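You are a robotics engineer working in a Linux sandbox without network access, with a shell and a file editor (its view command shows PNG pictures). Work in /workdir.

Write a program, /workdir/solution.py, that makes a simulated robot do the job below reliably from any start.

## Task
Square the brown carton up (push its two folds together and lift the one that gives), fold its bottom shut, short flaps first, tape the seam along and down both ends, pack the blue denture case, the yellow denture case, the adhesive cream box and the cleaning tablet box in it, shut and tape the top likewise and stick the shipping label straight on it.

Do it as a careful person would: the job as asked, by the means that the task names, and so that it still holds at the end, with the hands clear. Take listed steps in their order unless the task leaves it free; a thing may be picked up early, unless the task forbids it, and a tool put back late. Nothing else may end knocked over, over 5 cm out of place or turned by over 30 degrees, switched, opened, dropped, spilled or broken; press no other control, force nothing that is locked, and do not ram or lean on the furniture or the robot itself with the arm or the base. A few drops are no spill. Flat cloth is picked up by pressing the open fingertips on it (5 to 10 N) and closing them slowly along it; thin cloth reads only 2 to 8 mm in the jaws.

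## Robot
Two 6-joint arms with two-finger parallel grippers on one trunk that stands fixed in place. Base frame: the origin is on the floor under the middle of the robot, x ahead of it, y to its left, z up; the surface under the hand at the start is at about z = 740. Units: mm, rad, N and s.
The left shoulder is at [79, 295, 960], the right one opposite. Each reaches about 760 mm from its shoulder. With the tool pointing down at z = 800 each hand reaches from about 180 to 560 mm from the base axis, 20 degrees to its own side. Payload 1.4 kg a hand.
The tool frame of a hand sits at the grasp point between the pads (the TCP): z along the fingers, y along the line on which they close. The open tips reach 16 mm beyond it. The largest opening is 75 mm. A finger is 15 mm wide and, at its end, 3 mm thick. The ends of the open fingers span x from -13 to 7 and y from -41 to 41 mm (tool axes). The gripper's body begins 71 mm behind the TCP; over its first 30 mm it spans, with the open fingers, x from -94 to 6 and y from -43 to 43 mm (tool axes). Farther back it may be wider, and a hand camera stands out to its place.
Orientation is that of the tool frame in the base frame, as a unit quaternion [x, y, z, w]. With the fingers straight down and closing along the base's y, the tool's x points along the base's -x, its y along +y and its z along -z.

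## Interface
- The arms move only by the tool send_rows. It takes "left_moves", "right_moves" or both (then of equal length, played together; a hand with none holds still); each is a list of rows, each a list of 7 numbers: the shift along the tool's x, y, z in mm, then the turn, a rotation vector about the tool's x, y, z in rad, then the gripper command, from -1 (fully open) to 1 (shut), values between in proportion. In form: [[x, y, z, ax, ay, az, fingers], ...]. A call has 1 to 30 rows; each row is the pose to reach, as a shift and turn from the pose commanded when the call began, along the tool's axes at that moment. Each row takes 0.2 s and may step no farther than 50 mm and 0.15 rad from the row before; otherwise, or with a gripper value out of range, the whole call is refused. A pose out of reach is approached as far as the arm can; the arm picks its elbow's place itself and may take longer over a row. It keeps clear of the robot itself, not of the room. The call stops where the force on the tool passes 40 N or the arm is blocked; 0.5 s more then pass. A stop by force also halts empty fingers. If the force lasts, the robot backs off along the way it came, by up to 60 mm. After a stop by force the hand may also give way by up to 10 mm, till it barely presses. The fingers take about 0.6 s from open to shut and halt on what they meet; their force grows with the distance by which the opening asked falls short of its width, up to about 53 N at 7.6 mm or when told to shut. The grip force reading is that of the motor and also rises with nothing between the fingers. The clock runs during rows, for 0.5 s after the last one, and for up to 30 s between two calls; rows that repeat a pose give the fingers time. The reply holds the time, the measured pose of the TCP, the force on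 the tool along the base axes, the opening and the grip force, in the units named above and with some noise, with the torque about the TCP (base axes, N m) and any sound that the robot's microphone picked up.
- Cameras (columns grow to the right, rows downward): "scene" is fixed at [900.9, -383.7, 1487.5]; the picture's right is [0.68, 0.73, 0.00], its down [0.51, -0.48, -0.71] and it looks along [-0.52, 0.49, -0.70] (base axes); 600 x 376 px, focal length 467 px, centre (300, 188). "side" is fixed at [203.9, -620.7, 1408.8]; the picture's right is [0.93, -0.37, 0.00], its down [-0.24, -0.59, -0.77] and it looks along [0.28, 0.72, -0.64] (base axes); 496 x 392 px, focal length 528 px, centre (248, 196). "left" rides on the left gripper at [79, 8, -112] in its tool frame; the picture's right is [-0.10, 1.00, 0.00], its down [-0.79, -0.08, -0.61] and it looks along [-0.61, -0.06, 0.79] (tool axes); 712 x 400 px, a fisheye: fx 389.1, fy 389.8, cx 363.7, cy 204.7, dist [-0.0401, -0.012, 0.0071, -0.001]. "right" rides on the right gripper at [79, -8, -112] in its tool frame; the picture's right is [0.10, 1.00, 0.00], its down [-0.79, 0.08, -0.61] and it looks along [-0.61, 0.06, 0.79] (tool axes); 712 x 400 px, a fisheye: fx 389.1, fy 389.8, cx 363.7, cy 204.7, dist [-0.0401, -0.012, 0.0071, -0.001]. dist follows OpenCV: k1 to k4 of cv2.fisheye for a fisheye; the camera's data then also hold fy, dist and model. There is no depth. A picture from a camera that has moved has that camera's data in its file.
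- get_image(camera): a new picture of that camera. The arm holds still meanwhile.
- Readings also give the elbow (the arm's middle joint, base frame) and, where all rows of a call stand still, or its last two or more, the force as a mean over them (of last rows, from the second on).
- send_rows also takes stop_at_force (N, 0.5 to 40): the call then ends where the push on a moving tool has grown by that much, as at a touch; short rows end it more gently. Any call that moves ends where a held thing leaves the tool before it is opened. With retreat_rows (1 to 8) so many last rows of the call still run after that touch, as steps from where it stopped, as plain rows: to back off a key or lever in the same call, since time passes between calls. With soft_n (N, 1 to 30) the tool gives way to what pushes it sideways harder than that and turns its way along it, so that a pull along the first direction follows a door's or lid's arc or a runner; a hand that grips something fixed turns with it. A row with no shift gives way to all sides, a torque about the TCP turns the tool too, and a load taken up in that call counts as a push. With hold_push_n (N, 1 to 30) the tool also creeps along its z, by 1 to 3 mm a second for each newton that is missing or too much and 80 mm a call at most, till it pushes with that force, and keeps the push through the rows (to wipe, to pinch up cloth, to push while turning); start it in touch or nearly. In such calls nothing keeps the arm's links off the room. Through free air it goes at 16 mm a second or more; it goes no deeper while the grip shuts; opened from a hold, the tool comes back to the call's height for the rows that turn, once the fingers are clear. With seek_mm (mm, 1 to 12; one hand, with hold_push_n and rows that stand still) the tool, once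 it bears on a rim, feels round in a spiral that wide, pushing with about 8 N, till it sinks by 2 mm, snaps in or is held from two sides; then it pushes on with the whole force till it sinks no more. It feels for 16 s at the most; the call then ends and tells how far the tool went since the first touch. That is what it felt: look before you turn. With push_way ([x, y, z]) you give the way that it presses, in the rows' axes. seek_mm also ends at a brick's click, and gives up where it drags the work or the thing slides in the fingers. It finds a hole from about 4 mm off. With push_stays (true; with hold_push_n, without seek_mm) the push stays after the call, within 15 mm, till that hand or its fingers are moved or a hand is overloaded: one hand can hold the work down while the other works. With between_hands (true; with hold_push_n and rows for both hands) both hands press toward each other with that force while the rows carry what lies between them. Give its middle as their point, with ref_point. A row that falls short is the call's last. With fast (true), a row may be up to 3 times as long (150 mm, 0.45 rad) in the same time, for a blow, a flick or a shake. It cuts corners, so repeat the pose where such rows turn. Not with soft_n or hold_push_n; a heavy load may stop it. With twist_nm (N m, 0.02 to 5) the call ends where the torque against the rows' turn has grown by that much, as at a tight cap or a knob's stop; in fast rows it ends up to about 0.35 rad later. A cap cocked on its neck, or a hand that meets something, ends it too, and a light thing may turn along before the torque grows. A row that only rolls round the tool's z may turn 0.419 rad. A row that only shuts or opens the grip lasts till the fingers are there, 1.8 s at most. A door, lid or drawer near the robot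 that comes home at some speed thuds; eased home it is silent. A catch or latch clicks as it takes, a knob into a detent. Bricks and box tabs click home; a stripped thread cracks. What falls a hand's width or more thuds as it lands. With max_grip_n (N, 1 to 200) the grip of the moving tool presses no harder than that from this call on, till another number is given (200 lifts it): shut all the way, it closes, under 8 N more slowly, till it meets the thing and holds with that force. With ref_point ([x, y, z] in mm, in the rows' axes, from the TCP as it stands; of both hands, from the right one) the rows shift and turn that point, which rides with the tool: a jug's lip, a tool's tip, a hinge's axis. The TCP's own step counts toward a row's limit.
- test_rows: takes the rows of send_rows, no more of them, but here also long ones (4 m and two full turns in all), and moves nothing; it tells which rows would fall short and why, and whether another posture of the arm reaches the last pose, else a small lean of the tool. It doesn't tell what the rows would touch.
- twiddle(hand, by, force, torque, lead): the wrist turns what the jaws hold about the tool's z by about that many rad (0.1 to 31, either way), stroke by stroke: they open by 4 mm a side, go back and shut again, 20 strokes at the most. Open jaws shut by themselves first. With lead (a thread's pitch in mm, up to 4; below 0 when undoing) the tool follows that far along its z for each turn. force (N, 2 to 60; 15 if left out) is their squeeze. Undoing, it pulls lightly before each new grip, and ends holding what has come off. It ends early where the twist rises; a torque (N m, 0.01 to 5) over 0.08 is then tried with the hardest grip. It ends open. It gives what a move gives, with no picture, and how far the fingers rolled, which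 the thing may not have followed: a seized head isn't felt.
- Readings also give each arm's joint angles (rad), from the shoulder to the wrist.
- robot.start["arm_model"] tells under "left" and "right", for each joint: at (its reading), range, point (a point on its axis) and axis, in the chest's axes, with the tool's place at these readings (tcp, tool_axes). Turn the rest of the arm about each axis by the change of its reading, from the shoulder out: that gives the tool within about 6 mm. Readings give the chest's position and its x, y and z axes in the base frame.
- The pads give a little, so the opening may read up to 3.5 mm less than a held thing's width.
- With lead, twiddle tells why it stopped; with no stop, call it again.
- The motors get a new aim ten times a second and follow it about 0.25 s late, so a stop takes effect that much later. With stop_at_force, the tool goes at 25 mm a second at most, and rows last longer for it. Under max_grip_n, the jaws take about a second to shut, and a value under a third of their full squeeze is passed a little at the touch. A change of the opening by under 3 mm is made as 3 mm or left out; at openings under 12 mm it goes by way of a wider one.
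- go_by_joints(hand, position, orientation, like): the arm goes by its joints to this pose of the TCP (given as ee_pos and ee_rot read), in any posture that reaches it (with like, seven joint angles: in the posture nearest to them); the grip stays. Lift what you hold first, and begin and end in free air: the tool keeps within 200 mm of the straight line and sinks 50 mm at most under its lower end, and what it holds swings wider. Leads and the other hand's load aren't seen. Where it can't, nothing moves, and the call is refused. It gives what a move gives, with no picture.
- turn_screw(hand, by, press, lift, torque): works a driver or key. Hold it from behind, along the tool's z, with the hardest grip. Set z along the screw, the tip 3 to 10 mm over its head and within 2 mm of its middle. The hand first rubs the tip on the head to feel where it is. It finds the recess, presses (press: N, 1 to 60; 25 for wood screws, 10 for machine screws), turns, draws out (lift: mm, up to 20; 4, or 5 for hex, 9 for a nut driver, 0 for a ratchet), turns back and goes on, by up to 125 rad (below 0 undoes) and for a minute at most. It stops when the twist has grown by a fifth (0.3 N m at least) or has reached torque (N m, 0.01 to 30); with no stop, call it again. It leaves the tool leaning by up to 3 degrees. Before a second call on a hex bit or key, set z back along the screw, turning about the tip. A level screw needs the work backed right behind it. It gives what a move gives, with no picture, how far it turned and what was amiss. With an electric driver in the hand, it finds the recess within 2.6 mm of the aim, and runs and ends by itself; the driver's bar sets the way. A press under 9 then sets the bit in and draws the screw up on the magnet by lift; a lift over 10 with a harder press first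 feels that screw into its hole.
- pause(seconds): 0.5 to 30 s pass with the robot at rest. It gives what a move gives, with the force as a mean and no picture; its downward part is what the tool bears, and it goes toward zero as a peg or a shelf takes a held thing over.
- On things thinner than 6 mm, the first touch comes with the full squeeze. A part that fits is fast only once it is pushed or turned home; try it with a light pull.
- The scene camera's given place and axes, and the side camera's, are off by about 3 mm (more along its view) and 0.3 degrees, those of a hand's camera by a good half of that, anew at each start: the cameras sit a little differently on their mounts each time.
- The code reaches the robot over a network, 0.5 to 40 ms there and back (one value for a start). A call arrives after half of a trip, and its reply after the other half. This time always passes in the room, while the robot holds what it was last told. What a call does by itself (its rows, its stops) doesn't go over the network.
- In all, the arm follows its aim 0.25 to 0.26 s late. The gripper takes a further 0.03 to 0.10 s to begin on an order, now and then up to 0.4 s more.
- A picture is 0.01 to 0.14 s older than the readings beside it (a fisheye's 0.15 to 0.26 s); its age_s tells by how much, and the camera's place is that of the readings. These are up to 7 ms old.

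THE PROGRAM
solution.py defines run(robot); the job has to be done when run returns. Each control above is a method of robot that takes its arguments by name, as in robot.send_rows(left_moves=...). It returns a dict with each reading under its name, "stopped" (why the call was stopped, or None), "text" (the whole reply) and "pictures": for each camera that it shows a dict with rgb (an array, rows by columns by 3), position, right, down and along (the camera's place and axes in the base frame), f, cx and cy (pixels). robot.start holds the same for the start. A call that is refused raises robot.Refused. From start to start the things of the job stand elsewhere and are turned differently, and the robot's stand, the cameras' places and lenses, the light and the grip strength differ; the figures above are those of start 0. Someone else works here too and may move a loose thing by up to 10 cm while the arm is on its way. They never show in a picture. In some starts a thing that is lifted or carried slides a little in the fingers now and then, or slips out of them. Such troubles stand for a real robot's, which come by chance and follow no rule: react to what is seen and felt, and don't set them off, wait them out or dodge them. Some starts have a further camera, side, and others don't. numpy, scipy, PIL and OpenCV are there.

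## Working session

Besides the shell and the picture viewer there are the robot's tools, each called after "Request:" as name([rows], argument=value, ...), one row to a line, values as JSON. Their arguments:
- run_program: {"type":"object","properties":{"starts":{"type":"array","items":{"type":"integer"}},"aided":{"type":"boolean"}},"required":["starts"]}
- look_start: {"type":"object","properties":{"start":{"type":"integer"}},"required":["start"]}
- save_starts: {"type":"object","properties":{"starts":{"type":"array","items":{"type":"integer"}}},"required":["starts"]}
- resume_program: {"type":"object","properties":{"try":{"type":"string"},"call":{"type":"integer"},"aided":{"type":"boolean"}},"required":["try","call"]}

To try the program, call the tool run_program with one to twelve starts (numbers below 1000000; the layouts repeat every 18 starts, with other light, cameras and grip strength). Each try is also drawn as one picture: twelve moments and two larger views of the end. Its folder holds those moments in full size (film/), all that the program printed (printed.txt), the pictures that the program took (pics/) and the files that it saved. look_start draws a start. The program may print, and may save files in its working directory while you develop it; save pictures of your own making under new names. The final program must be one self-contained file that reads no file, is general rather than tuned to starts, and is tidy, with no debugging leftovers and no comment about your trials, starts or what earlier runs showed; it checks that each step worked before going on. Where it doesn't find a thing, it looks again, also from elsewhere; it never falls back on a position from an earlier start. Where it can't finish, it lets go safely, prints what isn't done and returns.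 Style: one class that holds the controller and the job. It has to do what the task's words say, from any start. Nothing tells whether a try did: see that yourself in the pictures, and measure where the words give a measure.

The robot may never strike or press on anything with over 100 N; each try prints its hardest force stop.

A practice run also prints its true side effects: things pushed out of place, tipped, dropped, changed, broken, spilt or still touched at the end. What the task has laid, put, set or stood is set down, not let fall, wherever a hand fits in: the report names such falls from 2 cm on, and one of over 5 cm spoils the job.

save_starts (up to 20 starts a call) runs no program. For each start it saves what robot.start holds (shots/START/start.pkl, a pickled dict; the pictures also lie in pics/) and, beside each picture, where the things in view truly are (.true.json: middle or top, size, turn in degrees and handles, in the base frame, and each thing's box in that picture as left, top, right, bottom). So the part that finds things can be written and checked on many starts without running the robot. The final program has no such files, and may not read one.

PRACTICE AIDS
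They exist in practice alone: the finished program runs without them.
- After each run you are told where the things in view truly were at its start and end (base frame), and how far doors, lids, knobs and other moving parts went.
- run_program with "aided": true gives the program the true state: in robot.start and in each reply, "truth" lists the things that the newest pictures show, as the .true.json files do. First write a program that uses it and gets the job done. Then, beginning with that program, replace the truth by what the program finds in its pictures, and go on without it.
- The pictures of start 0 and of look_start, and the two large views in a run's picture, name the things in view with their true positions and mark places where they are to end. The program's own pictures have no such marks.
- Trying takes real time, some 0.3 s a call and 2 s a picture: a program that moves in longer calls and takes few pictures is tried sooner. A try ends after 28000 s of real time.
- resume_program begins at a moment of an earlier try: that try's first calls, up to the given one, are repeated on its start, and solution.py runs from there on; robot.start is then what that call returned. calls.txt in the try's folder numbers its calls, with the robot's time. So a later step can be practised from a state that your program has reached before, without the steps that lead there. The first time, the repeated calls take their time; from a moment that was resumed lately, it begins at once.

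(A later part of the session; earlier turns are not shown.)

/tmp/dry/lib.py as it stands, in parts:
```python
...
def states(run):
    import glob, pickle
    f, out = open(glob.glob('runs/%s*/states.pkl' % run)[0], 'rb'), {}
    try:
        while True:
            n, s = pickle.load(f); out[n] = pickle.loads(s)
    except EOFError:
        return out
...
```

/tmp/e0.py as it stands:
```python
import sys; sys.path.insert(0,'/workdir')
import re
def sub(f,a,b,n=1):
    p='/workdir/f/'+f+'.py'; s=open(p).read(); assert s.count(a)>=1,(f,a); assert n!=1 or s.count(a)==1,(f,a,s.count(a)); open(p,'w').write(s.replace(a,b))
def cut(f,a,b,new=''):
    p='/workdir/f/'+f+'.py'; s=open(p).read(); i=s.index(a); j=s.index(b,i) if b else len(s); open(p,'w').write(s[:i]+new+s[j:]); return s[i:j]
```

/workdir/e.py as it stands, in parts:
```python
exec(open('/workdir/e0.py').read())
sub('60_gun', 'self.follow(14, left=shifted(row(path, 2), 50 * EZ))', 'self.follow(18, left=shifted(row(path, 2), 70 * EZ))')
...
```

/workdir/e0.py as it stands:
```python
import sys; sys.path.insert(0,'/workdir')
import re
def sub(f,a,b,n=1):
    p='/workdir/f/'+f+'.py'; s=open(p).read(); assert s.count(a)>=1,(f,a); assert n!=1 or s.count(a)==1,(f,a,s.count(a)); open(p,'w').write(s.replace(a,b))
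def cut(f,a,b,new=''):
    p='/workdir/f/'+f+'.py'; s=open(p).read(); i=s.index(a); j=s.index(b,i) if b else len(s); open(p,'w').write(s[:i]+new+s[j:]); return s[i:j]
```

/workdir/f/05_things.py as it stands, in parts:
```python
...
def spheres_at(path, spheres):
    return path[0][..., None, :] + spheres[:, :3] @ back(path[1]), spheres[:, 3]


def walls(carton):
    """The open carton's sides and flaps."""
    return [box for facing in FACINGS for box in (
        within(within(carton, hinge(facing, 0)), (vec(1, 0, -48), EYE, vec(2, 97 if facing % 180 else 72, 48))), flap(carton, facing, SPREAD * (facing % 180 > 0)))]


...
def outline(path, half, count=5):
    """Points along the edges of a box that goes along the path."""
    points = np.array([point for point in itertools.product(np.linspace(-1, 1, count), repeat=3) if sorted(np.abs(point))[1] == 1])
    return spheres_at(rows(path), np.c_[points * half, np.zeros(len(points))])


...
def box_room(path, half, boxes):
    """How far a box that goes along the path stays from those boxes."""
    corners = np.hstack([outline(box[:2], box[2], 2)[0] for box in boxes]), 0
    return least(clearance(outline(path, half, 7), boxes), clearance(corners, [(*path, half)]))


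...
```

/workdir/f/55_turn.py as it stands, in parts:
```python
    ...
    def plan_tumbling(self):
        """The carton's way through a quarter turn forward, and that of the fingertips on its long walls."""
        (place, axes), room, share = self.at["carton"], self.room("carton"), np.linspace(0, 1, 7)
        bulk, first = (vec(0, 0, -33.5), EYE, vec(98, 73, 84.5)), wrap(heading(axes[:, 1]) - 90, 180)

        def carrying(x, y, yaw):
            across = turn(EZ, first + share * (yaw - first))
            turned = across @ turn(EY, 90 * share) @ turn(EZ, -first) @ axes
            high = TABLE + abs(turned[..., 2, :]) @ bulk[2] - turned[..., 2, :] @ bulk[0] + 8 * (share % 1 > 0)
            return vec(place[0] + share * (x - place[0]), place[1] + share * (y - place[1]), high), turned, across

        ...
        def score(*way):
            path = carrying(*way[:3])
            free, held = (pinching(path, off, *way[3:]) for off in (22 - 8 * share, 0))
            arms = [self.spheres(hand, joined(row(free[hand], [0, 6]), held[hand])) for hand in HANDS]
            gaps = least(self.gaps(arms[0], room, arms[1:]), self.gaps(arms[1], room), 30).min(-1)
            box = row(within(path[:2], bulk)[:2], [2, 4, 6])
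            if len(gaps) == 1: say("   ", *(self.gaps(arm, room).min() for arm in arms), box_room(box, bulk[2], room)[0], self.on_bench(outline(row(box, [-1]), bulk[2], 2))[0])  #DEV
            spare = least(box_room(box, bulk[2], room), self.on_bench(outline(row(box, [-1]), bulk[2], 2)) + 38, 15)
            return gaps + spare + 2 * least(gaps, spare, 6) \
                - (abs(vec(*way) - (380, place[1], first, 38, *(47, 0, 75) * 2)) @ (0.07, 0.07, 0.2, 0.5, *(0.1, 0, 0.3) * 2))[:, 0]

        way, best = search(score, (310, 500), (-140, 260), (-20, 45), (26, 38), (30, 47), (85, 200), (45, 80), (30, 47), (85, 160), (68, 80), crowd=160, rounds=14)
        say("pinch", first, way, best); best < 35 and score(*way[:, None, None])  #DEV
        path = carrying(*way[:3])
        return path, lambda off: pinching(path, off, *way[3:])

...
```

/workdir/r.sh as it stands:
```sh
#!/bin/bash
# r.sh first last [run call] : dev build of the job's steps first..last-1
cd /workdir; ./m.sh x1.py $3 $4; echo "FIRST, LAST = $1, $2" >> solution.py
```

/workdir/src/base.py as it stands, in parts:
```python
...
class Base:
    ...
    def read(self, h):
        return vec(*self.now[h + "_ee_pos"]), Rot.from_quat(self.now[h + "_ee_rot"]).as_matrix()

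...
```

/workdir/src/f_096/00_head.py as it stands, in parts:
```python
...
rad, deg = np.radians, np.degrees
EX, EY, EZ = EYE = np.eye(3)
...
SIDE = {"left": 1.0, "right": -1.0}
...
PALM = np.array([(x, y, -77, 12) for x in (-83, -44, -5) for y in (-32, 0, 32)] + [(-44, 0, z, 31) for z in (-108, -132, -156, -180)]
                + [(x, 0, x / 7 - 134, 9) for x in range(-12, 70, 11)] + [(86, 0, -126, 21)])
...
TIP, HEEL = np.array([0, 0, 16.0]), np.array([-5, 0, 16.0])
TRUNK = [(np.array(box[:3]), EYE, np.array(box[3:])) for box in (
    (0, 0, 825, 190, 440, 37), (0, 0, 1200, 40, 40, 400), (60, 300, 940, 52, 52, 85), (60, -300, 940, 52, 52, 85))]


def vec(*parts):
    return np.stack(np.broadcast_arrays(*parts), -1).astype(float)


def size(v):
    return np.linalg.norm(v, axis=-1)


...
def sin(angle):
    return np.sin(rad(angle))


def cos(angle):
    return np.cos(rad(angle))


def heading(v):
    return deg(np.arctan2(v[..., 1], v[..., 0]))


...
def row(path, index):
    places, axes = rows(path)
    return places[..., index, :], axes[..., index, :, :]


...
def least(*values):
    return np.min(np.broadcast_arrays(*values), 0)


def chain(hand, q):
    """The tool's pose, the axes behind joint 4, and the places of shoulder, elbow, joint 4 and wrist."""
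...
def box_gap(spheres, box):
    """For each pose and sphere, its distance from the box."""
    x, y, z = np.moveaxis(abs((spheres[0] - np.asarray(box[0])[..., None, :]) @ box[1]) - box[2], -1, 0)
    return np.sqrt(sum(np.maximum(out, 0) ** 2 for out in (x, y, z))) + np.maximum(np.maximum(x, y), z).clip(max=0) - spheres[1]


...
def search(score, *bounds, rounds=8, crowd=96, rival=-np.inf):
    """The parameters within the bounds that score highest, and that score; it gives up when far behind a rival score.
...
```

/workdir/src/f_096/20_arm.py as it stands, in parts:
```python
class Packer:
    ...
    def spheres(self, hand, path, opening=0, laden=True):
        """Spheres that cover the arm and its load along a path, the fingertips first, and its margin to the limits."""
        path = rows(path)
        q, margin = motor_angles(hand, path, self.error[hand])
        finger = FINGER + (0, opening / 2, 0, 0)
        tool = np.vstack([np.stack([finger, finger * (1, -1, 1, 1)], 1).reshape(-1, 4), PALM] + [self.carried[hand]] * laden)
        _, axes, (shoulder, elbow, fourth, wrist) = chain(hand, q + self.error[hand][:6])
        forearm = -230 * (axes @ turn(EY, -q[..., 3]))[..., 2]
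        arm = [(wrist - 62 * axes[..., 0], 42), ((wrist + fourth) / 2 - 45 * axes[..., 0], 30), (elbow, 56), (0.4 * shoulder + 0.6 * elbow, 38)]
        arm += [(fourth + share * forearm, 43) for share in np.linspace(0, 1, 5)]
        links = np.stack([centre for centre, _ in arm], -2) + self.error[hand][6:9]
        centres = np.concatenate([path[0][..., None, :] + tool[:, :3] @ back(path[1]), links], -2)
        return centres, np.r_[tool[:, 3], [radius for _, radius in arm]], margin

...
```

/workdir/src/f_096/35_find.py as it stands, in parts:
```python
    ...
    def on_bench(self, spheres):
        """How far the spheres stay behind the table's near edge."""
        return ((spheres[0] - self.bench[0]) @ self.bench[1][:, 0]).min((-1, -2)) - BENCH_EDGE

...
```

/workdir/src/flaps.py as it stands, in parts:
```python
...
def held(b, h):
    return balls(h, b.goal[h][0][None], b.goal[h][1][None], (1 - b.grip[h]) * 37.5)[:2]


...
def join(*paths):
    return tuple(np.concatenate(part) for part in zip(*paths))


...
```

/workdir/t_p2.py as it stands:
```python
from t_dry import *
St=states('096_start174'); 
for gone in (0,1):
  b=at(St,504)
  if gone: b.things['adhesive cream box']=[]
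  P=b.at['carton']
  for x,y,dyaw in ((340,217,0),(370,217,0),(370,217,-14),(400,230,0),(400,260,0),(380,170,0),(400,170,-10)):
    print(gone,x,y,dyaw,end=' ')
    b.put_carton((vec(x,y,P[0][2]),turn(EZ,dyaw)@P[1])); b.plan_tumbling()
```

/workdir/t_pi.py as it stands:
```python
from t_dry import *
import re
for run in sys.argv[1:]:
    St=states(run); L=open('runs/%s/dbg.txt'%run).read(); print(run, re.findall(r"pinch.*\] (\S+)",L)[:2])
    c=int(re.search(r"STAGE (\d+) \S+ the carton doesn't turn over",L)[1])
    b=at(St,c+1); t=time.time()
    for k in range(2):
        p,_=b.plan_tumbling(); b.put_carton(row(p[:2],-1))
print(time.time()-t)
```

```bash
cd /workdir && cat > t_tu.py <<'E'
import re,sys,glob,numpy as np
for f in sorted(glob.glob('runs/%s_start*/dbg.txt'%sys.argv[1])):
    L=open(f).read().splitlines(); out=[]
    for i,l in enumerate(L):
        if l.startswith('pinch'):
            w=[float(x) for x in re.findall(r'-?\d+\.?\d*',l)]
            s=next((m for m in L[i:] if 'seen' in m and 'carton' in m),None)
            m=re.search(r'\[\s*(\S+)\s+(\S+)\s+(\S+)\]\s+(\S+)',s); p=np.array([float(m[1]),float(m[2])]); a=np.radians(w[3]); d=p-w[1:3]
            out.append('%4d %4d %3d b%2d L%2d/%3d/%2d R%2d/%3d/%2d s%3d -> %4d %4d %3d'%(*w[1:11],w[11],d@[np.cos(a),np.sin(a)],d@[-np.sin(a),np.cos(a)],(float(m[4])-w[3]+45)%90-45))
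    print(f.split('/')[1][9:],' | '.join(out[:2]))
E
python3 t_tu.py 096; sed -n 1,82p f/dev1.py; ./c.sh 096 145 575 630
```

```text
144  414   47  18 b38 L42/159/66 R34/108/74 s 49 ->    5  -10  31 |  384   29  -1 b37 L43/157/53 R37/141/75 s 44 ->    6   -8  -3
145  410    8  18 b33 L46/160/75 R35/111/74 s 51 ->    3   -9   2 |  390   -6  18 b37 L34/157/72 R35/118/74 s 52 ->    9  -11  -7
146  412   62  18 b26 L38/163/59 R38/107/76 s 39 ->    6  -17 -35 |  352  -19  25 b35 L43/157/73 R34/115/73 s 44 ->    8   -8  -7
147  411   71  23 b29 L43/184/48 R37/106/72 s 32 ->    6   -9   5 |  365   65  17 b35 L38/157/64 R46/112/74 s 50 ->    6   -9  -5
148  439   27  16 b37 L40/154/64 R46/106/70 s 45 ->   12   12 -35 |  415   40   6 b35 L46/125/72 R30/116/75 s 48 ->    2  -12  -2
151  432   -7  17 b33 L42/155/73 R31/111/71 s 45 ->    8  -11 -10 |  403  -20   9 b37 L46/119/74 R31/115/75 s 53 ->    1   -7   0
152  382   36  21 b37 L47/169/75 R42/107/77 s 54 ->    8   -7  -6 |  380   28  14 b35 L45/165/70 R38/114/76 s 52 ->    8   -5  -6
153  433  -52  13 b37 L47/162/71 R42/102/75 s 51 ->    7   -7 -10 |  405  -63   5 b38 L36/121/75 R46/113/77 s 53 ->    1   16   0
156  357  231  20 b31 L30/161/45 R33/102/69 s 24 ->  -16    5   2 |  400  134  25 b35 L33/175/55 R46/102/73 s  1 ->  -11   -1 -17
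157  420   50  18 b37 L40/154/68 R44/111/71 s 49 ->  -29   10  -3 |  407    4  17 b38 L40/162/72 R34/112/75 s 46 ->   11  -11  -4
159  416    3   3 b34 L34/152/59 R43/119/73 s 38 ->    5   22   0 |  363   10   2 b35 L43/130/70 R46/111/74 s 52 ->    2   21  -2

    def noted(self, name, arguments):
        self.calls = getattr(self, "calls", 0) + 1
        pickle.dump((self.calls, pickle.dumps({"was": {k: v for k, v in self.now.items() if k not in ("pictures", "text")}, **{k: v for k, v in vars(self).items() if k not in ("robot", "now", "views", "was") and not callable(v)}})), STATES)
        STATES.flush()
        for t in self.now.get("truth") or []:
            old = EVER.get(t["name"])
            if old and size(vec(*t["centre"]) - old["centre"]) > 12 and "label" not in t["name"].split()[1:] and "door" not in t["name"] and not any(n and n in t["name"] for n in (*self.held.values(), *self.load)) \
                    and ("carton" not in t["name"] or min(size(self.reading(h)[0] - t["centre"]) for h in HANDS) > 230 and name != "get_image"):
                say("MOVED", self.calls, t["name"], vec(*t["centre"]) - old["centre"], round(t["yaw"] - old["yaw"]), [round(size(self.reading(h)[0] - old["centre"])) for h in HANDS])
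            TRUTH[t["name"].replace("brown carton ", "")] = EVER[t["name"].replace("brown carton ", "")] = t
        extra = [l for l in self.now["text"].split("\n") if l and not l.startswith(("time", "left_", "right_", "chest", "left joints", "right joints", "stops so far", "hardest press"))]
        if extra == ["heard: rip"]:
            print("rip%d" % self.calls, end=" ", file=DBG, flush=True)
        elif extra and name != "get_image":
            say("TEXT", self.calls, *extra)

    def show(self, tag="", hands="", ref=None):
        T = {t["name"].replace("brown carton ", ""): t for t in self.now.get("truth") or []}
        out = [self.calls, tag] + ["".join(w[0] for w in n.split()).replace("f", "F", n.startswith("front")) + "=%d" % t["now"] for n, t in sorted(T.items())
                                   if "now" in t and "door" not in n and "back wall" != n != "right wall" and abs(t["now"]) > 1.5]
        if "inside" in T:
            out += [T["inside"]["top"], "%d" % T["inside"]["yaw"]]
        elif ref is not None:
            out += [((vec(*T[n]["centre"]) - ref[0]) @ ref[1]).round() for n in ("back wall", "brown carton") if n in T][:1]
        if "brown carton" in T:
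            out += ["t%d" % T["brown carton"]["tilt"]]
        for h in HANDS:
            if h[0] in hands:
                p, R = self.pose(h)
                spot = self.push[h][1]
                G = EYE if ref is None else ref[1]
                out += ["|" + h[0], ((self.point(h, spot) - (0 if ref is None else ref[0])) @ G).round() + 0, "e", ((self.point(h, spot) - within(self.goal[h], (spot, EYE))[0]) @ G).round() + 0,
                        round(size(spun(R @ self.goal[h][1].T))), "F", (self.felt(h, spot) @ G).round() + 0]
        say(*out)

    def peek(self, *cameras):
        for camera in cameras or ("side", "scene"):
            if camera in self.robot.start["pictures"] or camera != "side" or True:
                try:
                    self.call("get_image", camera=camera)
                except self.robot.Refused:
                    pass

    def stage(self, text):
        say("STAGE", getattr(self, "calls", 0), "%ds" % self.now["time"], text)

    def restore(self):
        vars(self).update(pickle.loads(SAVED))

    def lab(self, tag, ref):
        self.peek("side", "right")
        t = TRUTH.get("shipping label")
        if t: say("   label", (vec(*t["centre"]) - ref[0]) @ ref[1], wrap(t["yaw"] - heading(ref[1][:, 0]), 90), {k: v for k, v in t.items() if k in ("tilt", "foot_top_z", "size")})
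        self.show(tag, "r", ref)

    def keep(self, view):
        if type(self.robot).__name__ == "Fake": return
        with open("views.pkl", "ab") as f:
            pickle.dump({**{k: v for k, v in view.items() if k not in ("planes", "rgb", "clear", "clear nearby")}, "png": cv2.imencode(".png", view["rgb"])[1], "clear": cv2.imencode(".png", view["clear"])[1],
                         "call": getattr(self, "calls", 0), "truth": self.now.get("truth")}, f)

    def judge(self, name, quality):
        T, out = TRUTH, []
        try:
            if name == "flat":
                f = T["front bottom flap"]; v = unit(vec(*f["axis"]) * (1, 1, 0)); u = np.cross(v, EZ); c = vec(*f["pivot"]) + 48 * u - 70 * v
                out = [placing(self.at["carton"]) - vec(*c[:2], heading(u))]
            elif name == "carton":
                out = carton_error(T, self.at["carton"], self.shear, self.upper)
            else:
                t = T[{"label": "shipping label", "gun": "red tape gun"}.get(name, name)]
                e = placing(self.at[name]) - vec(*t["centre"][:2], t["yaw"]); e[2] = wrap(e[2], 90); out = [e]
        except (KeyError, ValueError) as e:
            pass
        say("  seen", self.calls if hasattr(self, "calls") else 0, name[:6], "q%d" % (100 * quality), *out)

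    def felt(self, hand, spot=TIP):
        q, w = self.angles(hand), np.array([0.35, 1.0, 0.8, 0.09, 0.1, 0.08])
        torque = STIFFNESS * self.lag(hand)
        torque = torque - self.torque(hand, q, self.weight[hand]) - friction(q, torque) * self.drag[hand]
        return np.linalg.lstsq(jacobian(hand, q, spot)[:, :3] / w[:, None], torque / w, rcond=None)[0]
 seen 575 carton q92 [401 13 858] 19 err [0 -5 1] [0 0 0] shear -0.7 +1 flaps [90 90 90 90] [0 3 -8 -4]
STAGE 575 776s the carton doesn't turn over
pinch 18.5 [410.3 8.2 18.2 33.9 46 160 75 35.6 111.3 74.2] 51.2
581 gap 147 [402 12 901] -161 |l [-30 74 -6] e [3 0 -1] 1 F [-1 -8 1] |r [-34 -74 -6] e [0 0 -1] 1 F [-1 8 0]
584 gap 147 [410 16 930] -160 |l [-34 74 2] e [0 1 -2] 0 F [-1 -10 0] |r [-34 -74 3] e [0 0 0] 0 F [0 9 0]
586 gap 147 [423 22 941] -161 t89 |l [-31 75 12] e [0 1 -1] 1 F [-1 -10 0] |r [-30 -73 17] e [2 1 5] 1 F [0 9 0]
588 gap 147 [434 23 936] -161 |l [-27 74 21] e [0 0 0] 1 F [0 -10 1] |r [-28 -73 22] e [-1 0 2] 1 F [0 9 -1]
590 gap 147 [444 25 920] -161 |l [-22 74 26] e [-1 0 -1] 0 F [0 -9 1] |r [-21 -74 27] e [0 -1 1] 1 F [0 9 0]
592 gap 146 [452 27 893] -158 t91 |l [-13 73 32] e [0 -1 1] 0 F [0 -9 1] |r [-14 -74 31] e [0 0 0] 1 F [0 8 0]
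594 gap 146 [6 -67 0] t91 |l [-5 73 36] e [0 -1 2] 0 F [0 -9 0] |r [-3 -74 35] e [2 0 1] 1 F [0 9 -1]
 seen 603 carton q93 [417 0 838] 111 err [0 -5 0] [-1 0 0] shear -0.7 +0 flaps [90 90 90 90] [0 0 0 0]
STAGE 603 812s the carton doesn't turn over
pinch 17.8 [390.6 -6.6 18.2 37.8 34.2 157.8 72.3 35 118.2 74.7] 52.6
609 gap 147 [3 -69 1] t91 |l [-36 73 1] e [2 0 1] 0 F [0 -9 0] |r [-37 -75 -2] e [1 -1 -2] 1 F [-1 8 0]
611 gap 148 [4 -70 3] |l [-36 73 10] e [1 -1 1] 0 F [0 -10 -1] |r [-36 -76 9] e [1 -2 -1] 1 F [-1 9 0]
613 gap 148 [3 -69 5] |l [-33 73 19] e [0 -1 0] 1 F [0 -9 0] |r [-35 -75 19] e [-2 -2 0] 1 F [-1 9 1]
615 gap 147 [7 -70 6] |l [-27 73 27] e [0 -1 0] 1 F [0 -9 0] |r [-27 -75 27] e [0 -1 1] 1 F [0 8 1]
617 gap 146 [9 -69 4] |l [-19 72 33] e [0 -2 0] 0 F [0 -8 1] |r [-20 -75 32] e [-1 -1 0] 1 F [0 8 1]
619 gap 145 [13 -69 3] |l [-9 71 37] e [1 -3 1] 1 F [-1 -7 1] |r [-9 -75 37] e [0 -1 1] 2 F [0 8 2]
621 gap 147 [8 -70 -1] |l [0 72 37] e [0 -2 -1] 1 F [-1 -7 0] |r [3 -75 38] e [3 -2 0] 2 F [0 8 1]
MOVED 625 brown carton [21 -24 0] -5 [228 311]
 seen 630 carton q93 [403 -15 791] -169 err [0 -4 0] [0 0 0] shear -0.7 +0 flaps [90 90 90 90] [0 0 0 0]
STAGE 630 851s the long flaps don't stay out
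pair left [0 0 0.6] 20.0
pair right [29.5 0.2 -0.1] 19.3
pair left [0.1 0.1 0.5] 20.0
pair right [29.4 -0.1 -0.2] 19.3Traceback (most recent call last):
  File "/workdir/t_tu.py", line 8, in <module>
    m=re.search(r'\[\s*(\S+)\s+(\S+)\s+(\S+)\]\s+(\S+)',s); p=np.array([float(m[1]),float(m[2])]); a=np.radians(w[3]); d=p-w[1:3]
    return _compile(pattern, flags).search(string)
           ~~~~~~~~~~~~~~~~~~~~~~~~~~~~~~~^^^^^^^^
TypeError: expected string or bytes-like object, got 'NoneType'
```

```bash
cd /workdir && cat > e1.py <<'E'
exec(open('/workdir/e0.py').read())
sub('55_turn','''            return gaps + spare + 2 * least(gaps, spare, 6) \\
''','''            cramped = (312 - size(held["left"][0][:, -1, :2] - (60, 300))).clip(0) * axes[2, 2]
            return gaps + spare + 2 * least(gaps, spare, 6) - cramped \\
''')
sub('55_turn','''"""The carton's way through a quarter turn forward, and that of the fingertips on its long walls."""''','''"""The carton's way through a quarter turn forward, and that of the fingertips on its long walls.
        The first turn ends far enough from the left shoulder for the second to begin."""''')
E
python3 e1.py; ./r.sh 0 11 >/dev/null; python3 t_pi.py 096_start174 096_start156 091_start102 091_start138 096_start147
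```

```text
096_start174 ['25.8', '-6.2']
pinch 34.6 [399.4 229.9  20.   28.2  41.2 166.2  45.2  36.3  94.8  73.3] 3.6
    7.1 8.5 6.6 4.7
pinch 20.0 [351.2 221.4  20.   29.5  30.1 155.   59.8  39.  108.1  70.1] 41.2
096_start156 ['24.3', '1.5']
pinch 22.8 [385.8 259.8  10.6  32.   31.7 152.7  45.1  34.4 102.3  69.4] 10.5
    12.0 16.6 10.2 9.2
pinch 10.6 [351.5 233.6  18.2  28.1  31.1 155.1  56.5  41.4 108.9  70. ] 37.5
091_start102 ['-21.3', '-21.4']
pinch 30.9 [392.5 223.4  20.   27.9  38.6 169.6  45.5  34.8  95.9  75.7] -11.0
    2.3 2.7 8.6 -11.4
pinch 20.0 [353.1 221.5  21.1  33.6  33.1 152.9  66.   39.2 105.4  73.3] 38.1
091_start138 ['-13.1', '-12.3']
pinch 31.9 [395.4 231.2  20.   29.8  41.2 167.8  45.1  38.7  95.8  75.8] 2.8
    5.2 6.4 10.4 -7.5
pinch 20.0 [354.6 227.5  19.5  30.8  31.6 155.8  58.1  39.3 108.1  70.4] 41.6
096_start147 ['32.8', '50.5']
pinch 33.0 [405.5  76.8  21.8  29.3  41.4 181.4  47.6  37.6 106.7  75.1] 31.2
    30.3 30.0 7.6 45.2
pinch 21.8 [377.7  75.2  21.8  38.   30.2 158.7  65.3  42.1 116.4  74.9] 51.6
4.67830491065979
```

```bash
cd /workdir && cat > e1.py <<'E'
exec(open('/workdir/e0.py').read())
sub('55_turn','''            gaps = least(self.gaps(arms[0], room, arms[1:]), self.gaps(arms[1], room), 30).min(-1)
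''','')
cut('55_turn','''            spare = least(box_room''','''                - (abs(vec(*way)''','''            spare = least(box_room(box, bulk[2], room), self.on_bench(outline(row(box, [-1]), bulk[2], 2)) + 38, 20)
            gaps = vec(self.gaps(arms[0], room, arms[1:]).min(-1) - 6, self.gaps(arms[1], room).min(-1), spare)
            cramped = (312 - size(held["left"][0][:, -1, :2] - (60, 300))).clip(0) * axes[2, 2]
            return (least(gaps, 26) / 2 + 2.5 * least(gaps, 7)).sum(-1) - cramped \\
''')
sub('55_turn','best < 35 and','best < 75 and')
E
python3 e1.py; sed -n 18,34p f/55_turn.py; ./r.sh 0 11 >/dev/null; python3 t_pi.py 096_start174 096_start156 091_start102 091_start138 096_start147; sed -i 's/for gone in (0,1)/for gone in (0,)/; s/((340,217,0).*):/((340,217,0),(350,230,-12),(360,230,-12)):/' t_p2.py; python3 t_p2.py; python3 t_w.py 096_start174 left 505 506 508
```

```text
            return {hand: tool_at(path[0] + apply(path[2] @ turn(EY, 90 * share), spots[hand]), path[2] @ turn(EY, aim + sweep * share) @ turn(EX, SIDE[hand] * lean))
                    for hand, (lean, aim, sweep) in zip(HANDS, (ways[:3], ways[3:]))}

        def score(*way):
            path = carrying(*way[:3])
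            free, held = (pinching(path, off, *way[3:]) for off in (22 - 8 * share, 0))
            arms = [self.spheres(hand, joined(row(free[hand], [0, 6]), held[hand])) for hand in HANDS]
            box = row(within(path[:2], bulk)[:2], [2, 4, 6])
            if len(gaps) == 1: say("   ", *(self.gaps(arm, room).min() for arm in arms), box_room(box, bulk[2], room)[0], self.on_bench(outline(row(box, [-1]), bulk[2], 2))[0])  #DEV
            spare = least(box_room(box, bulk[2], room), self.on_bench(outline(row(box, [-1]), bulk[2], 2)) + 38, 20)
            gaps = vec(self.gaps(arms[0], room, arms[1:]).min(-1) - 6, self.gaps(arms[1], room).min(-1), spare)
            cramped = (312 - size(held["left"][0][:, -1, :2] - (60, 300))).clip(0) * axes[2, 2]
            return (least(gaps, 26) / 2 + 2.5 * least(gaps, 7)).sum(-1) - cramped \
                - (abs(vec(*way) - (380, place[1], first, 38, *(47, 0, 75) * 2)) @ (0.07, 0.07, 0.2, 0.5, *(0.1, 0, 0.3) * 2))[:, 0]

        way, best = search(score, (310, 500), (-140, 260), (-20, 45), (26, 38), (30, 47), (85, 200), (45, 80), (30, 47), (85, 160), (68, 80), crowd=160, rounds=14)
        say("pinch", first, way, best); best < 75 and score(*way[:, None, None])  #DEV
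096_start174 ['25.8', '-6.2']
0 340 217 0 505 other 221 left trunk 9.6 box 2 row 0 sph 47; carton 33.4 box 0 row 0 sph 21; margin 37.9 [-20. -15. 137.  46.  69. -15.]; table 141.9 ; wall 153.3 box 0 row 0 sph 50;
506 other 206 left trunk 6.4 box 2 row 0 sph 47; margin 32.0 [-25. -10. 143.  39.  64.   2.]; carton 32.7 box 0 row 0 sph 26; table 114.7 ; gun 149.2 box 2 row 0 sph 28;
508 other 204 left trunk 6.7 box 2 row 0 sph 47; margin 31.4 [-25. -10. 144.  38.  64.   3.]; carton 31.5 box 0 row 0 sph 26; table 112.6 ; gun 145.8 box 2 row 0 sph 28;Traceback (most recent call last):
  File "/workdir/t_pi.py", line 8, in <module>
    p,_=b.plan_tumbling(); b.put_carton(row(p[:2],-1))
        ~~~~~~~~~~~~~~~^^
  File "/workdir/solution.py", line 1687, in plan_tumbling
    way, best = search(score, (310, 500), (-140, 260), (-20, 45), (26, 38), (30, 47), (85, 200), (45, 80), (30, 47), (85, 160), (68, 80), crowd=160, rounds=14)
                ~~~~~~^^^^^^^^^^^^^^^^^^^^^^^^^^^^^^^^^^^^^^^^^^^^^^^^^^^^^^^^^^^^^^^^^^^^^^^^^^^^^^^^^^^^^^^^^^^^^^^^^^^^^^^^^^^^^^^^^^^^^^^^^^^^^^^^^^^^^^^^^
  File "/workdir/solution.py", line 254, in search
    scores, bests = np.concatenate([score(*part.T[..., None]) for part in np.split(tried, 4)]), []
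                                    ~~~~~^^^^^^^^^^^^^^^^^^^^
  File "/workdir/solution.py", line 1680, in score
    if len(gaps) == 1: say("   ", *(self.gaps(arm, room).min() for arm in arms), box_room(box, bulk[2], room)[0], self.on_bench(outline(row(box, [-1]), bulk[2], 2))[0])  #DEV
           ^^^^
UnboundLocalError: cannot access local variable 'gaps' where it is not associated with a value
Traceback (most recent call last):
  File "/workdir/t_p2.py", line 9, in <module>
    b.put_carton((vec(x,y,P[0][2]),turn(EZ,dyaw)@P[1])); b.plan_tumbling()
                                                         ~~~~~~~~~~~~~~~^^
  File "/workdir/solution.py", line 1687, in plan_tumbling
    way, best = search(score, (310, 500), (-140, 260), (-20, 45), (26, 38), (30, 47), (85, 200), (45, 80), (30, 47), (85, 160), (68, 80), crowd=160, rounds=14)
                ~~~~~~^^^^^^^^^^^^^^^^^^^^^^^^^^^^^^^^^^^^^^^^^^^^^^^^^^^^^^^^^^^^^^^^^^^^^^^^^^^^^^^^^^^^^^^^^^^^^^^^^^^^^^^^^^^^^^^^^^^^^^^^^^^^^^^^^^^^^^^^^
  File "/workdir/solution.py", line 254, in search
    scores, bests = np.concatenate([score(*part.T[..., None]) for part in np.split(tried, 4)]), []
                                    ~~~~~^^^^^^^^^^^^^^^^^^^^
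  File "/workdir/solution.py", line 1680, in score
    if len(gaps) == 1: say("   ", *(self.gaps(arm, room).min() for arm in arms), box_room(box, bulk[2], room)[0], self.on_bench(outline(row(box, [-1]), bulk[2], 2))[0])  #DEV
           ^^^^
UnboundLocalError: cannot access local variable 'gaps' where it is not associated with a value
```

```bash
cd /workdir && cat t_w.py; sed -i 's/if len(gaps) == 1: say("   ", \*(self.gaps(arm/if len(way[0]) == 1: say("   ", *(self.gaps(arm/' f/55_turn.py; ./r.sh 0 11 >/dev/null; python3 t_pi.py 096_start174 096_start156 091_start102 091_start138 096_start147; python3 t_p2.py; grep -h "would meet" runs/09*/dbg.txt runs/08[6-9]*/dbg.txt | wc -l;  grep -l "would meet" runs/09*/dbg.txt runs/08[6-9]*/dbg.txt
```

```text
"""t_w.py run hand calls...: nearest things to the arm"""
from t_dry import *
St=states(sys.argv[1]); h=sys.argv[2]
for c in map(int,sys.argv[3:]):
    b=at(St,c); o=b.now[h+'_opening']; print(c,'other %d'%sphere_gap(b.spheres(h,b.pose(h),o),b.standing(OTHER[h]))[0],end=' '); why(b,h,b.pose(h),o)
096_start174 ['25.8', '-6.2']
pinch 34.6 [385.7 223.3  20.5  32.3  30.1 165.5  45.   39.1 100.4  68.1] 36.6
    12.4 27.2 7.0 -9.8
pinch 20.5 [355.2 223.4  20.   31.5  30.  155.9  57.1  38.8 106.9  70.8] 73.1
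    32.1 26.4 17.6 -14.4
096_start156 ['24.3', '1.5']
pinch 22.8 [387.3 258.   11.5  30.9  31.9 152.6  45.1  41.8 103.   70.7] 51.0
    13.1 26.5 9.6 9.2
pinch 11.5 [371.7 248.6  12.8  30.4  30.2 156.1  46.2  41.8 107.3  72.1] 71.4
    31.8 26.3 29.1 9.2
091_start102 ['-21.3', '-21.4']
pinch 30.9 [391.4 221.9  16.8  33.7  30.1 166.3  45.1  30.6  99.7  69.8] 4.8
    -0.5 16.5 7.4 -14.4
pinch 16.8 [352.9 232.1  19.2  30.9  30.  155.8  55.8  41.2 109.1  70.1] 72.0
    31.9 26.3 19.4 -17.6
091_start138 ['-13.1', '-12.3']
pinch 31.9 [393.5 230.6  16.8  29.4  30.  163.1  45.   37.  100.4  69.5] 35.1
    7.8 27.2 10.3 -10.9
pinch 16.8 [355.6 239.5  16.8  32.8  31.7 157.5  50.7  39.1 107.3  71.2] 72.7
    33.2 27.7 19.7 -16.2
096_start147 ['32.8', '50.5']
pinch 33.0 [404.2  75.8  21.1  27.2  40.3 180.4  47.3  41.9 105.5  79.2] 61.6
    32.1 27.4 7.1 44.2
pinch 21.1 [366.   75.8  21.   37.9  32.  157.6  65.7  35.8 119.3  75.3] 81.9
4.4610395431518555
0 340 217 0 pinch 34.6 [389.  212.9  27.3  28.7  31.5 178.5  45.8  46.   98.4  70.6] 19.3
    12.8 6.4 -0.5 9.8
0 350 230 -12 pinch 22.6 [392.7 224.3  12.7  29.4  32.3 162.4  46.   33.9 105.9  68.4] 52.5
    14.7 26.5 7.4 11.3
0 360 230 -12 pinch 22.6 [380.5 223.7  15.3  34.   32.1 163.9  45.1  35.6 106.5  68.7] 61.3
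    22.6 26.9 9.8 2.6
76
runs/090_start102/dbg.txt
runs/090_start105/dbg.txt
runs/090_start107/dbg.txt
runs/090_start93/dbg.txt
runs/091_start102/dbg.txt
runs/091_start138/dbg.txt
runs/096_start174/dbg.txt
runs/086_start19/dbg.txt
runs/086_start23/dbg.txt
runs/086_start24/dbg.txt
runs/086_start26/dbg.txt
runs/088_start71/dbg.txt
runs/089_start78/dbg.txt
runs/089_start79/dbg.txt
runs/089_start84/dbg.txt
```

```bash
cd /workdir && cat > e1.py <<'E'
exec(open('/workdir/e0.py').read())
sub('20_arm','''        _, axes, (shoulder, elbow, fourth, wrist) = chain(hand, q + self.error[hand][:6])
''','''        read, axes, (shoulder, elbow, fourth, wrist) = chain(hand, q)
        margin = least(margin, box_gap(spheres_at(read, PALM[-1:]), SHOULDERS[hand])[..., 0] / 2.5 + 2)
''')
sub('00_head','''TRUNK = [(np.array(box[:3]), EYE, np.array(box[3:])) for box in (
    (0, 0, 825, 190, 440, 37), (0, 0, 1200, 40, 40, 400), (60, 300, 940, 52, 52, 85), (60, -300, 940, 52, 52, 85))]
''','''SHOULDERS = {hand: (np.array([60, 300 * side, 940]), EYE, np.array([52, 52, 85])) for hand, side in SIDE.items()}
TRUNK = [(825 * EZ, EYE, np.array([190, 440, 37])), (1200 * EZ, EYE, np.array([40, 40, 400])), *SHOULDERS.values()]
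''')
sub('55_turn','(85, 200), (45, 80)','(85, 200), (28, 80)')
sub('55_turn','arms[1:]).min(-1) - 6,','arms[1:]).min(-1) - 4,')
E
python3 e1.py; ./r.sh 0 11 >/dev/null; python3 t_pi.py 096_start174 096_start156 091_start102 091_start138 096_start147; python3 t_p2.py; python3 t_w.py 096_start174 left 506 527 546; grep -n "\[2\]" f/*.py | grep spheres
```

```text
096_start174 ['25.8', '-6.2']
pinch 34.6 [393.4 232.8  15.   35.4  30.9 170.7  31.   34.6 100.   68.4] 49.7
    16.7 26.5 8.1 0.2
pinch 15.0 [357.7 226.8  16.5  32.1  32.5 156.4  53.8  42.3 108.7  73. ] 74.4
    30.0 29.2 20.6 -12.2
096_start156 ['24.3', '1.5']
pinch 22.8 [380.8 260.    6.1  33.4  31.  161.8  29.3  35.4 106.5  68.8] 51.3
    22.5 28.0 10.1 5.6
pinch 6.1 [379.7 251.6   9.6  30.8  37.6 157.6  39.7  42.1 108.   72.3] 70.8
    30.0 26.5 31.2 16.4
091_start102 ['-21.3', '-21.4']
pinch 30.9 [395.2 225.2  17.   33.3  30.2 176.4  28.2  42.4 101.1  70.5] 51.2
    16.2 25.9 9.5 -9.3
pinch 17.0 [354.  228.3  18.6  29.2  33.  156.4  56.3  40.  108.3  70.5] 71.6
    30.0 29.6 17.8 -19.6
091_start138 ['-13.1', '-12.3']
pinch 31.9 [389.9 238.4  13.   30.2  30.1 171.5  28.8  37.5 101.   71.5] 51.6
    19.3 29.1 12.7 -10.0
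pinch 13.0 [359.4 237.3  18.8  30.5  30.2 155.   56.3  41.4 107.2  71.1] 73.0
    29.9 26.3 24.5 -13.5
096_start147 ['32.8', '50.5']
pinch 33.0 [438.4  82.9  12.1  35.6  34.3 168.9  36.   35.1 109.4  74.4] 63.5
    30.1 25.7 18.4 86.5
pinch 12.1 [386.7  73.    4.9  37.4  41.6 148.3  65.6  32.2 111.4  76.6] 80.0
3.5046730041503906
0 340 217 0 pinch 34.6 [396.4 218.2  22.2  37.9  42.7 189.4  29.9  34.6  98.1  69.9] 26.6
    11.0 8.3 1.5 15.0
0 350 230 -12 pinch 22.6 [392.2 232.   12.5  34.7  31.3 171.6  31.8  37.1 106.1  68.5] 57.4
    24.9 25.7 7.3 15.9
0 360 230 -12 pinch 22.6 [373.5 220.3  18.8  31.1  34.6 153.9  64.3  42.7 106.9  70.8] 60.8
    11.6 24.9 7.1 -3.2
506 other 206 left margin 5.7 [-25. -10. 143.  39.  64.   2.]; trunk 6.4 box 2 row 0 sph 47; carton 32.7 box 0 row 0 sph 26; table 114.7 ; gun 149.2 box 2 row 0 sph 28;
527 other 211 left margin 3.8 [-18. -14. 141.  43.  70.  -7.]; trunk 4.2 box 2 row 0 sph 47; carton 23.7 box 0 row 0 sph 25; table 125.2 ; wall 152.0 box 0 row 0 sph 50;
546 other 204 left margin 6.3 [-26. -10. 145.  36.  63.   3.]; trunk 7.7 box 2 row 0 sph 47; carton 34.2 box 0 row 0 sph 26; table 111.0 ; gun 146.9 box 2 row 0 sph 28;
f/00_head.py:233:    x, y, z = np.moveaxis(abs((spheres[0] - np.asarray(box[0])[..., None, :]) @ box[1]) - box[2], -1, 0)
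f/20_arm.py:224:        return least(2.5 * spheres[2] - 5, (spheres[0][..., 2] - spheres[1]).min(-1) - table,
f/30_look.py:122:            return (least(self.gaps(self.spheres(hand, pose, 75), room, others), 45) - off / 8 - abs(lean[2]) / 10)[:, 0]
f/70_pack.py:66:            reach = self.spheres(hand, within(laid, (grip[0], frame(-EZ, EY))))[2].min(-1).clip(-20, 10)
```

```bash
cd /workdir && cat > t_wm.py <<'E'
from t_dry import *
import re,glob
for f in sorted(glob.glob('runs/09*/dbg.txt')+glob.glob('runs/08[6-9]*/dbg.txt')):
    ev=re.findall(r"TEXT (\d+).*?(left|right) hand out of reach.*would meet (.*?);",open(f).read())
    if not ev: continue
    run=f.split('/')[1]
    try: St=states(run)
    except Exception as e: continue
    seen=set()
    for c,h,what in ev:
        w=St[int(c)]['was']; q=deg(np.delete(w[h+'_joint angles'],2)); P=chain(h,q)[0]
        tool=np.vstack([PALM]); sp=spheres_at(P,tool); cam=sp[0][-1]-vec(60,300*SIDE[h],0)
        g=np.array([box_gap((sp[0][None],sp[1]),x)[0] for x in TRUNK]); k=np.unravel_index(g.argmin(),g.shape)
        key=(int(cam[2]/6),h)
        if key in seen: continue
        seen.add(key)
        print(run[:3],run[9:],c,h[0],what[-8:],'cam r %d az %d z %d'%(size(cam[:2]),heading(cam)+SIDE[h]*q[0],cam[2]),'gap %.0f box %d sph %d'%(g.min(),*k),q.round())
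E
python3 t_wm.py
```

```text
086 19 590 l ther arm cam r 297 az 4 z 1097 gap 220 box 2 sph 21 [29. 31. 63. 77. 95. -8.]
086 19 592 l ther arm cam r 312 az 3 z 1102 gap 235 box 2 sph 21 [30. 35. 54. 80. 94. -8.]
086 23 554 l ther arm cam r 296 az 5 z 1133 gap 228 box 2 sph 21 [ 39.  32.  53.  83. 102.  -8.]
086 23 556 l ther arm cam r 295 az 4 z 1138 gap 229 box 2 sph 21 [ 42.  32.  50.  84. 104.  -6.]
086 24 614 r ther arm cam r 330 az 1 z 1090 gap 181 box 1 sph 21 [55. 41. 48. 80. 82.  1.]
086 24 622 r ther arm cam r 336 az 1 z 1042 gap 158 box 0 sph 8 [57. 41. 58. 70. 78. -1.]
086 26 567 l ther arm cam r 306 az 7 z 1101 gap 230 box 2 sph 21 [ 33.  33.  60.  78. 103. -14.]
088 71 609 l ther arm cam r 482 az -2 z 866 gap 53 box 0 sph 21 [ 63.  51.  72.   7. 118.  19.]
089 78 791 l ther arm cam r 292 az 0 z 950 gap 70 box 0 sph 21 [ 60. -12. 150. -50. 100.   1.]
089 78 803 l ther arm cam r 287 az 0 z 977 gap 97 box 0 sph 21 [ 57. -17. 146. -39.  97.   4.]
089 79 967 l ther arm cam r 355 az -4 z 966 gap 106 box 0 sph 21 [ 51.   1. 133. -46.  80.  10.]
089 84 171 l t's body cam r 91 az -5 z 951 gap 18 box 2 sph 21 [ 80.  21. 132.  71. 152.  46.]
089 84 173 l t's body cam r 87 az -1 z 944 gap 13 box 2 sph 21 [ 78.  20. 134.  66. 154.  42.]
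089 84 181 l ther arm cam r 125 az -14 z 1033 gap 44 box 0 sph 0 [ 72.  19. 122.  85. 127.  32.]
089 84 195 l t's body cam r 87 az 1 z 940 gap 13 box 2 sph 21 [ 80.  14. 137.  55. 152.  33.]
089 84 220 l t's body cam r 122 az -16 z 991 gap -22 box 1 sph 12 [ 95.  17. 123.  87. 142.  56.]
090 102 575 l t's body cam r 78 az 2 z 948 gap 0 box 2 sph 21 [-18. -26. 149.  32.  61. -12.]
090 102 595 l t's body cam r 79 az 7 z 955 gap 0 box 2 sph 21 [-14. -30. 149.  33.  66. -13.]
090 102 615 l t's body cam r 75 az 1 z 940 gap -3 box 2 sph 21 [-20. -26. 151.  30.  59. -12.]
090 105 607 l ther arm cam r 437 az 0 z 894 gap 23 box 0 sph 21 [68. 53. 63. 28. 84. -1.]
090 105 610 l ther arm cam r 435 az 0 z 906 gap 34 box 0 sph 21 [68. 51. 64. 29. 84. -1.]
090 107 773 l ther arm cam r 517 az -3 z 869 gap 30 box 0 sph 21 [ 66.  59.  54.  24. 126.  33.]
090 93 188 r t's body cam r 117 az -41 z 921 gap -15 box 1 sph 2 [104. -16. 167. -24. 142. -36.]
091 102 451 l t's body cam r 78 az 11 z 955 gap -5 box 2 sph 21 [-19. -25. 147.  37.  60. -18.]
091 102 472 l t's body cam r 79 az 13 z 967 gap -3 box 2 sph 21 [-16. -27. 145.  40.  63. -18.]
091 102 512 l t's body cam r 79 az 11 z 962 gap -3 box 2 sph 21 [-17. -27. 146.  39.  61. -18.]
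091 138 453 l t's body cam r 76 az 1 z 941 gap -2 box 2 sph 21 [-20. -26. 151.  30.  58. -12.]
091 138 493 l t's body cam r 78 az 1 z 948 gap 1 box 2 sph 21 [-19. -23. 149.  32.  59. -12.]
096 174 506 l t's body cam r 83 az -15 z 970 gap 9 box 2 sph 21 [-25. -10. 143.  39.  64.   2.]
096 174 527 l t's body cam r 81 az 0 z 977 gap 5 box 2 sph 21 [-19. -13. 141.  43.  69.  -6.]
096 174 546 l t's body cam r 84 az -17 z 963 gap 11 box 2 sph 21 [-26. -10. 145.  35.  63.   4.]
```

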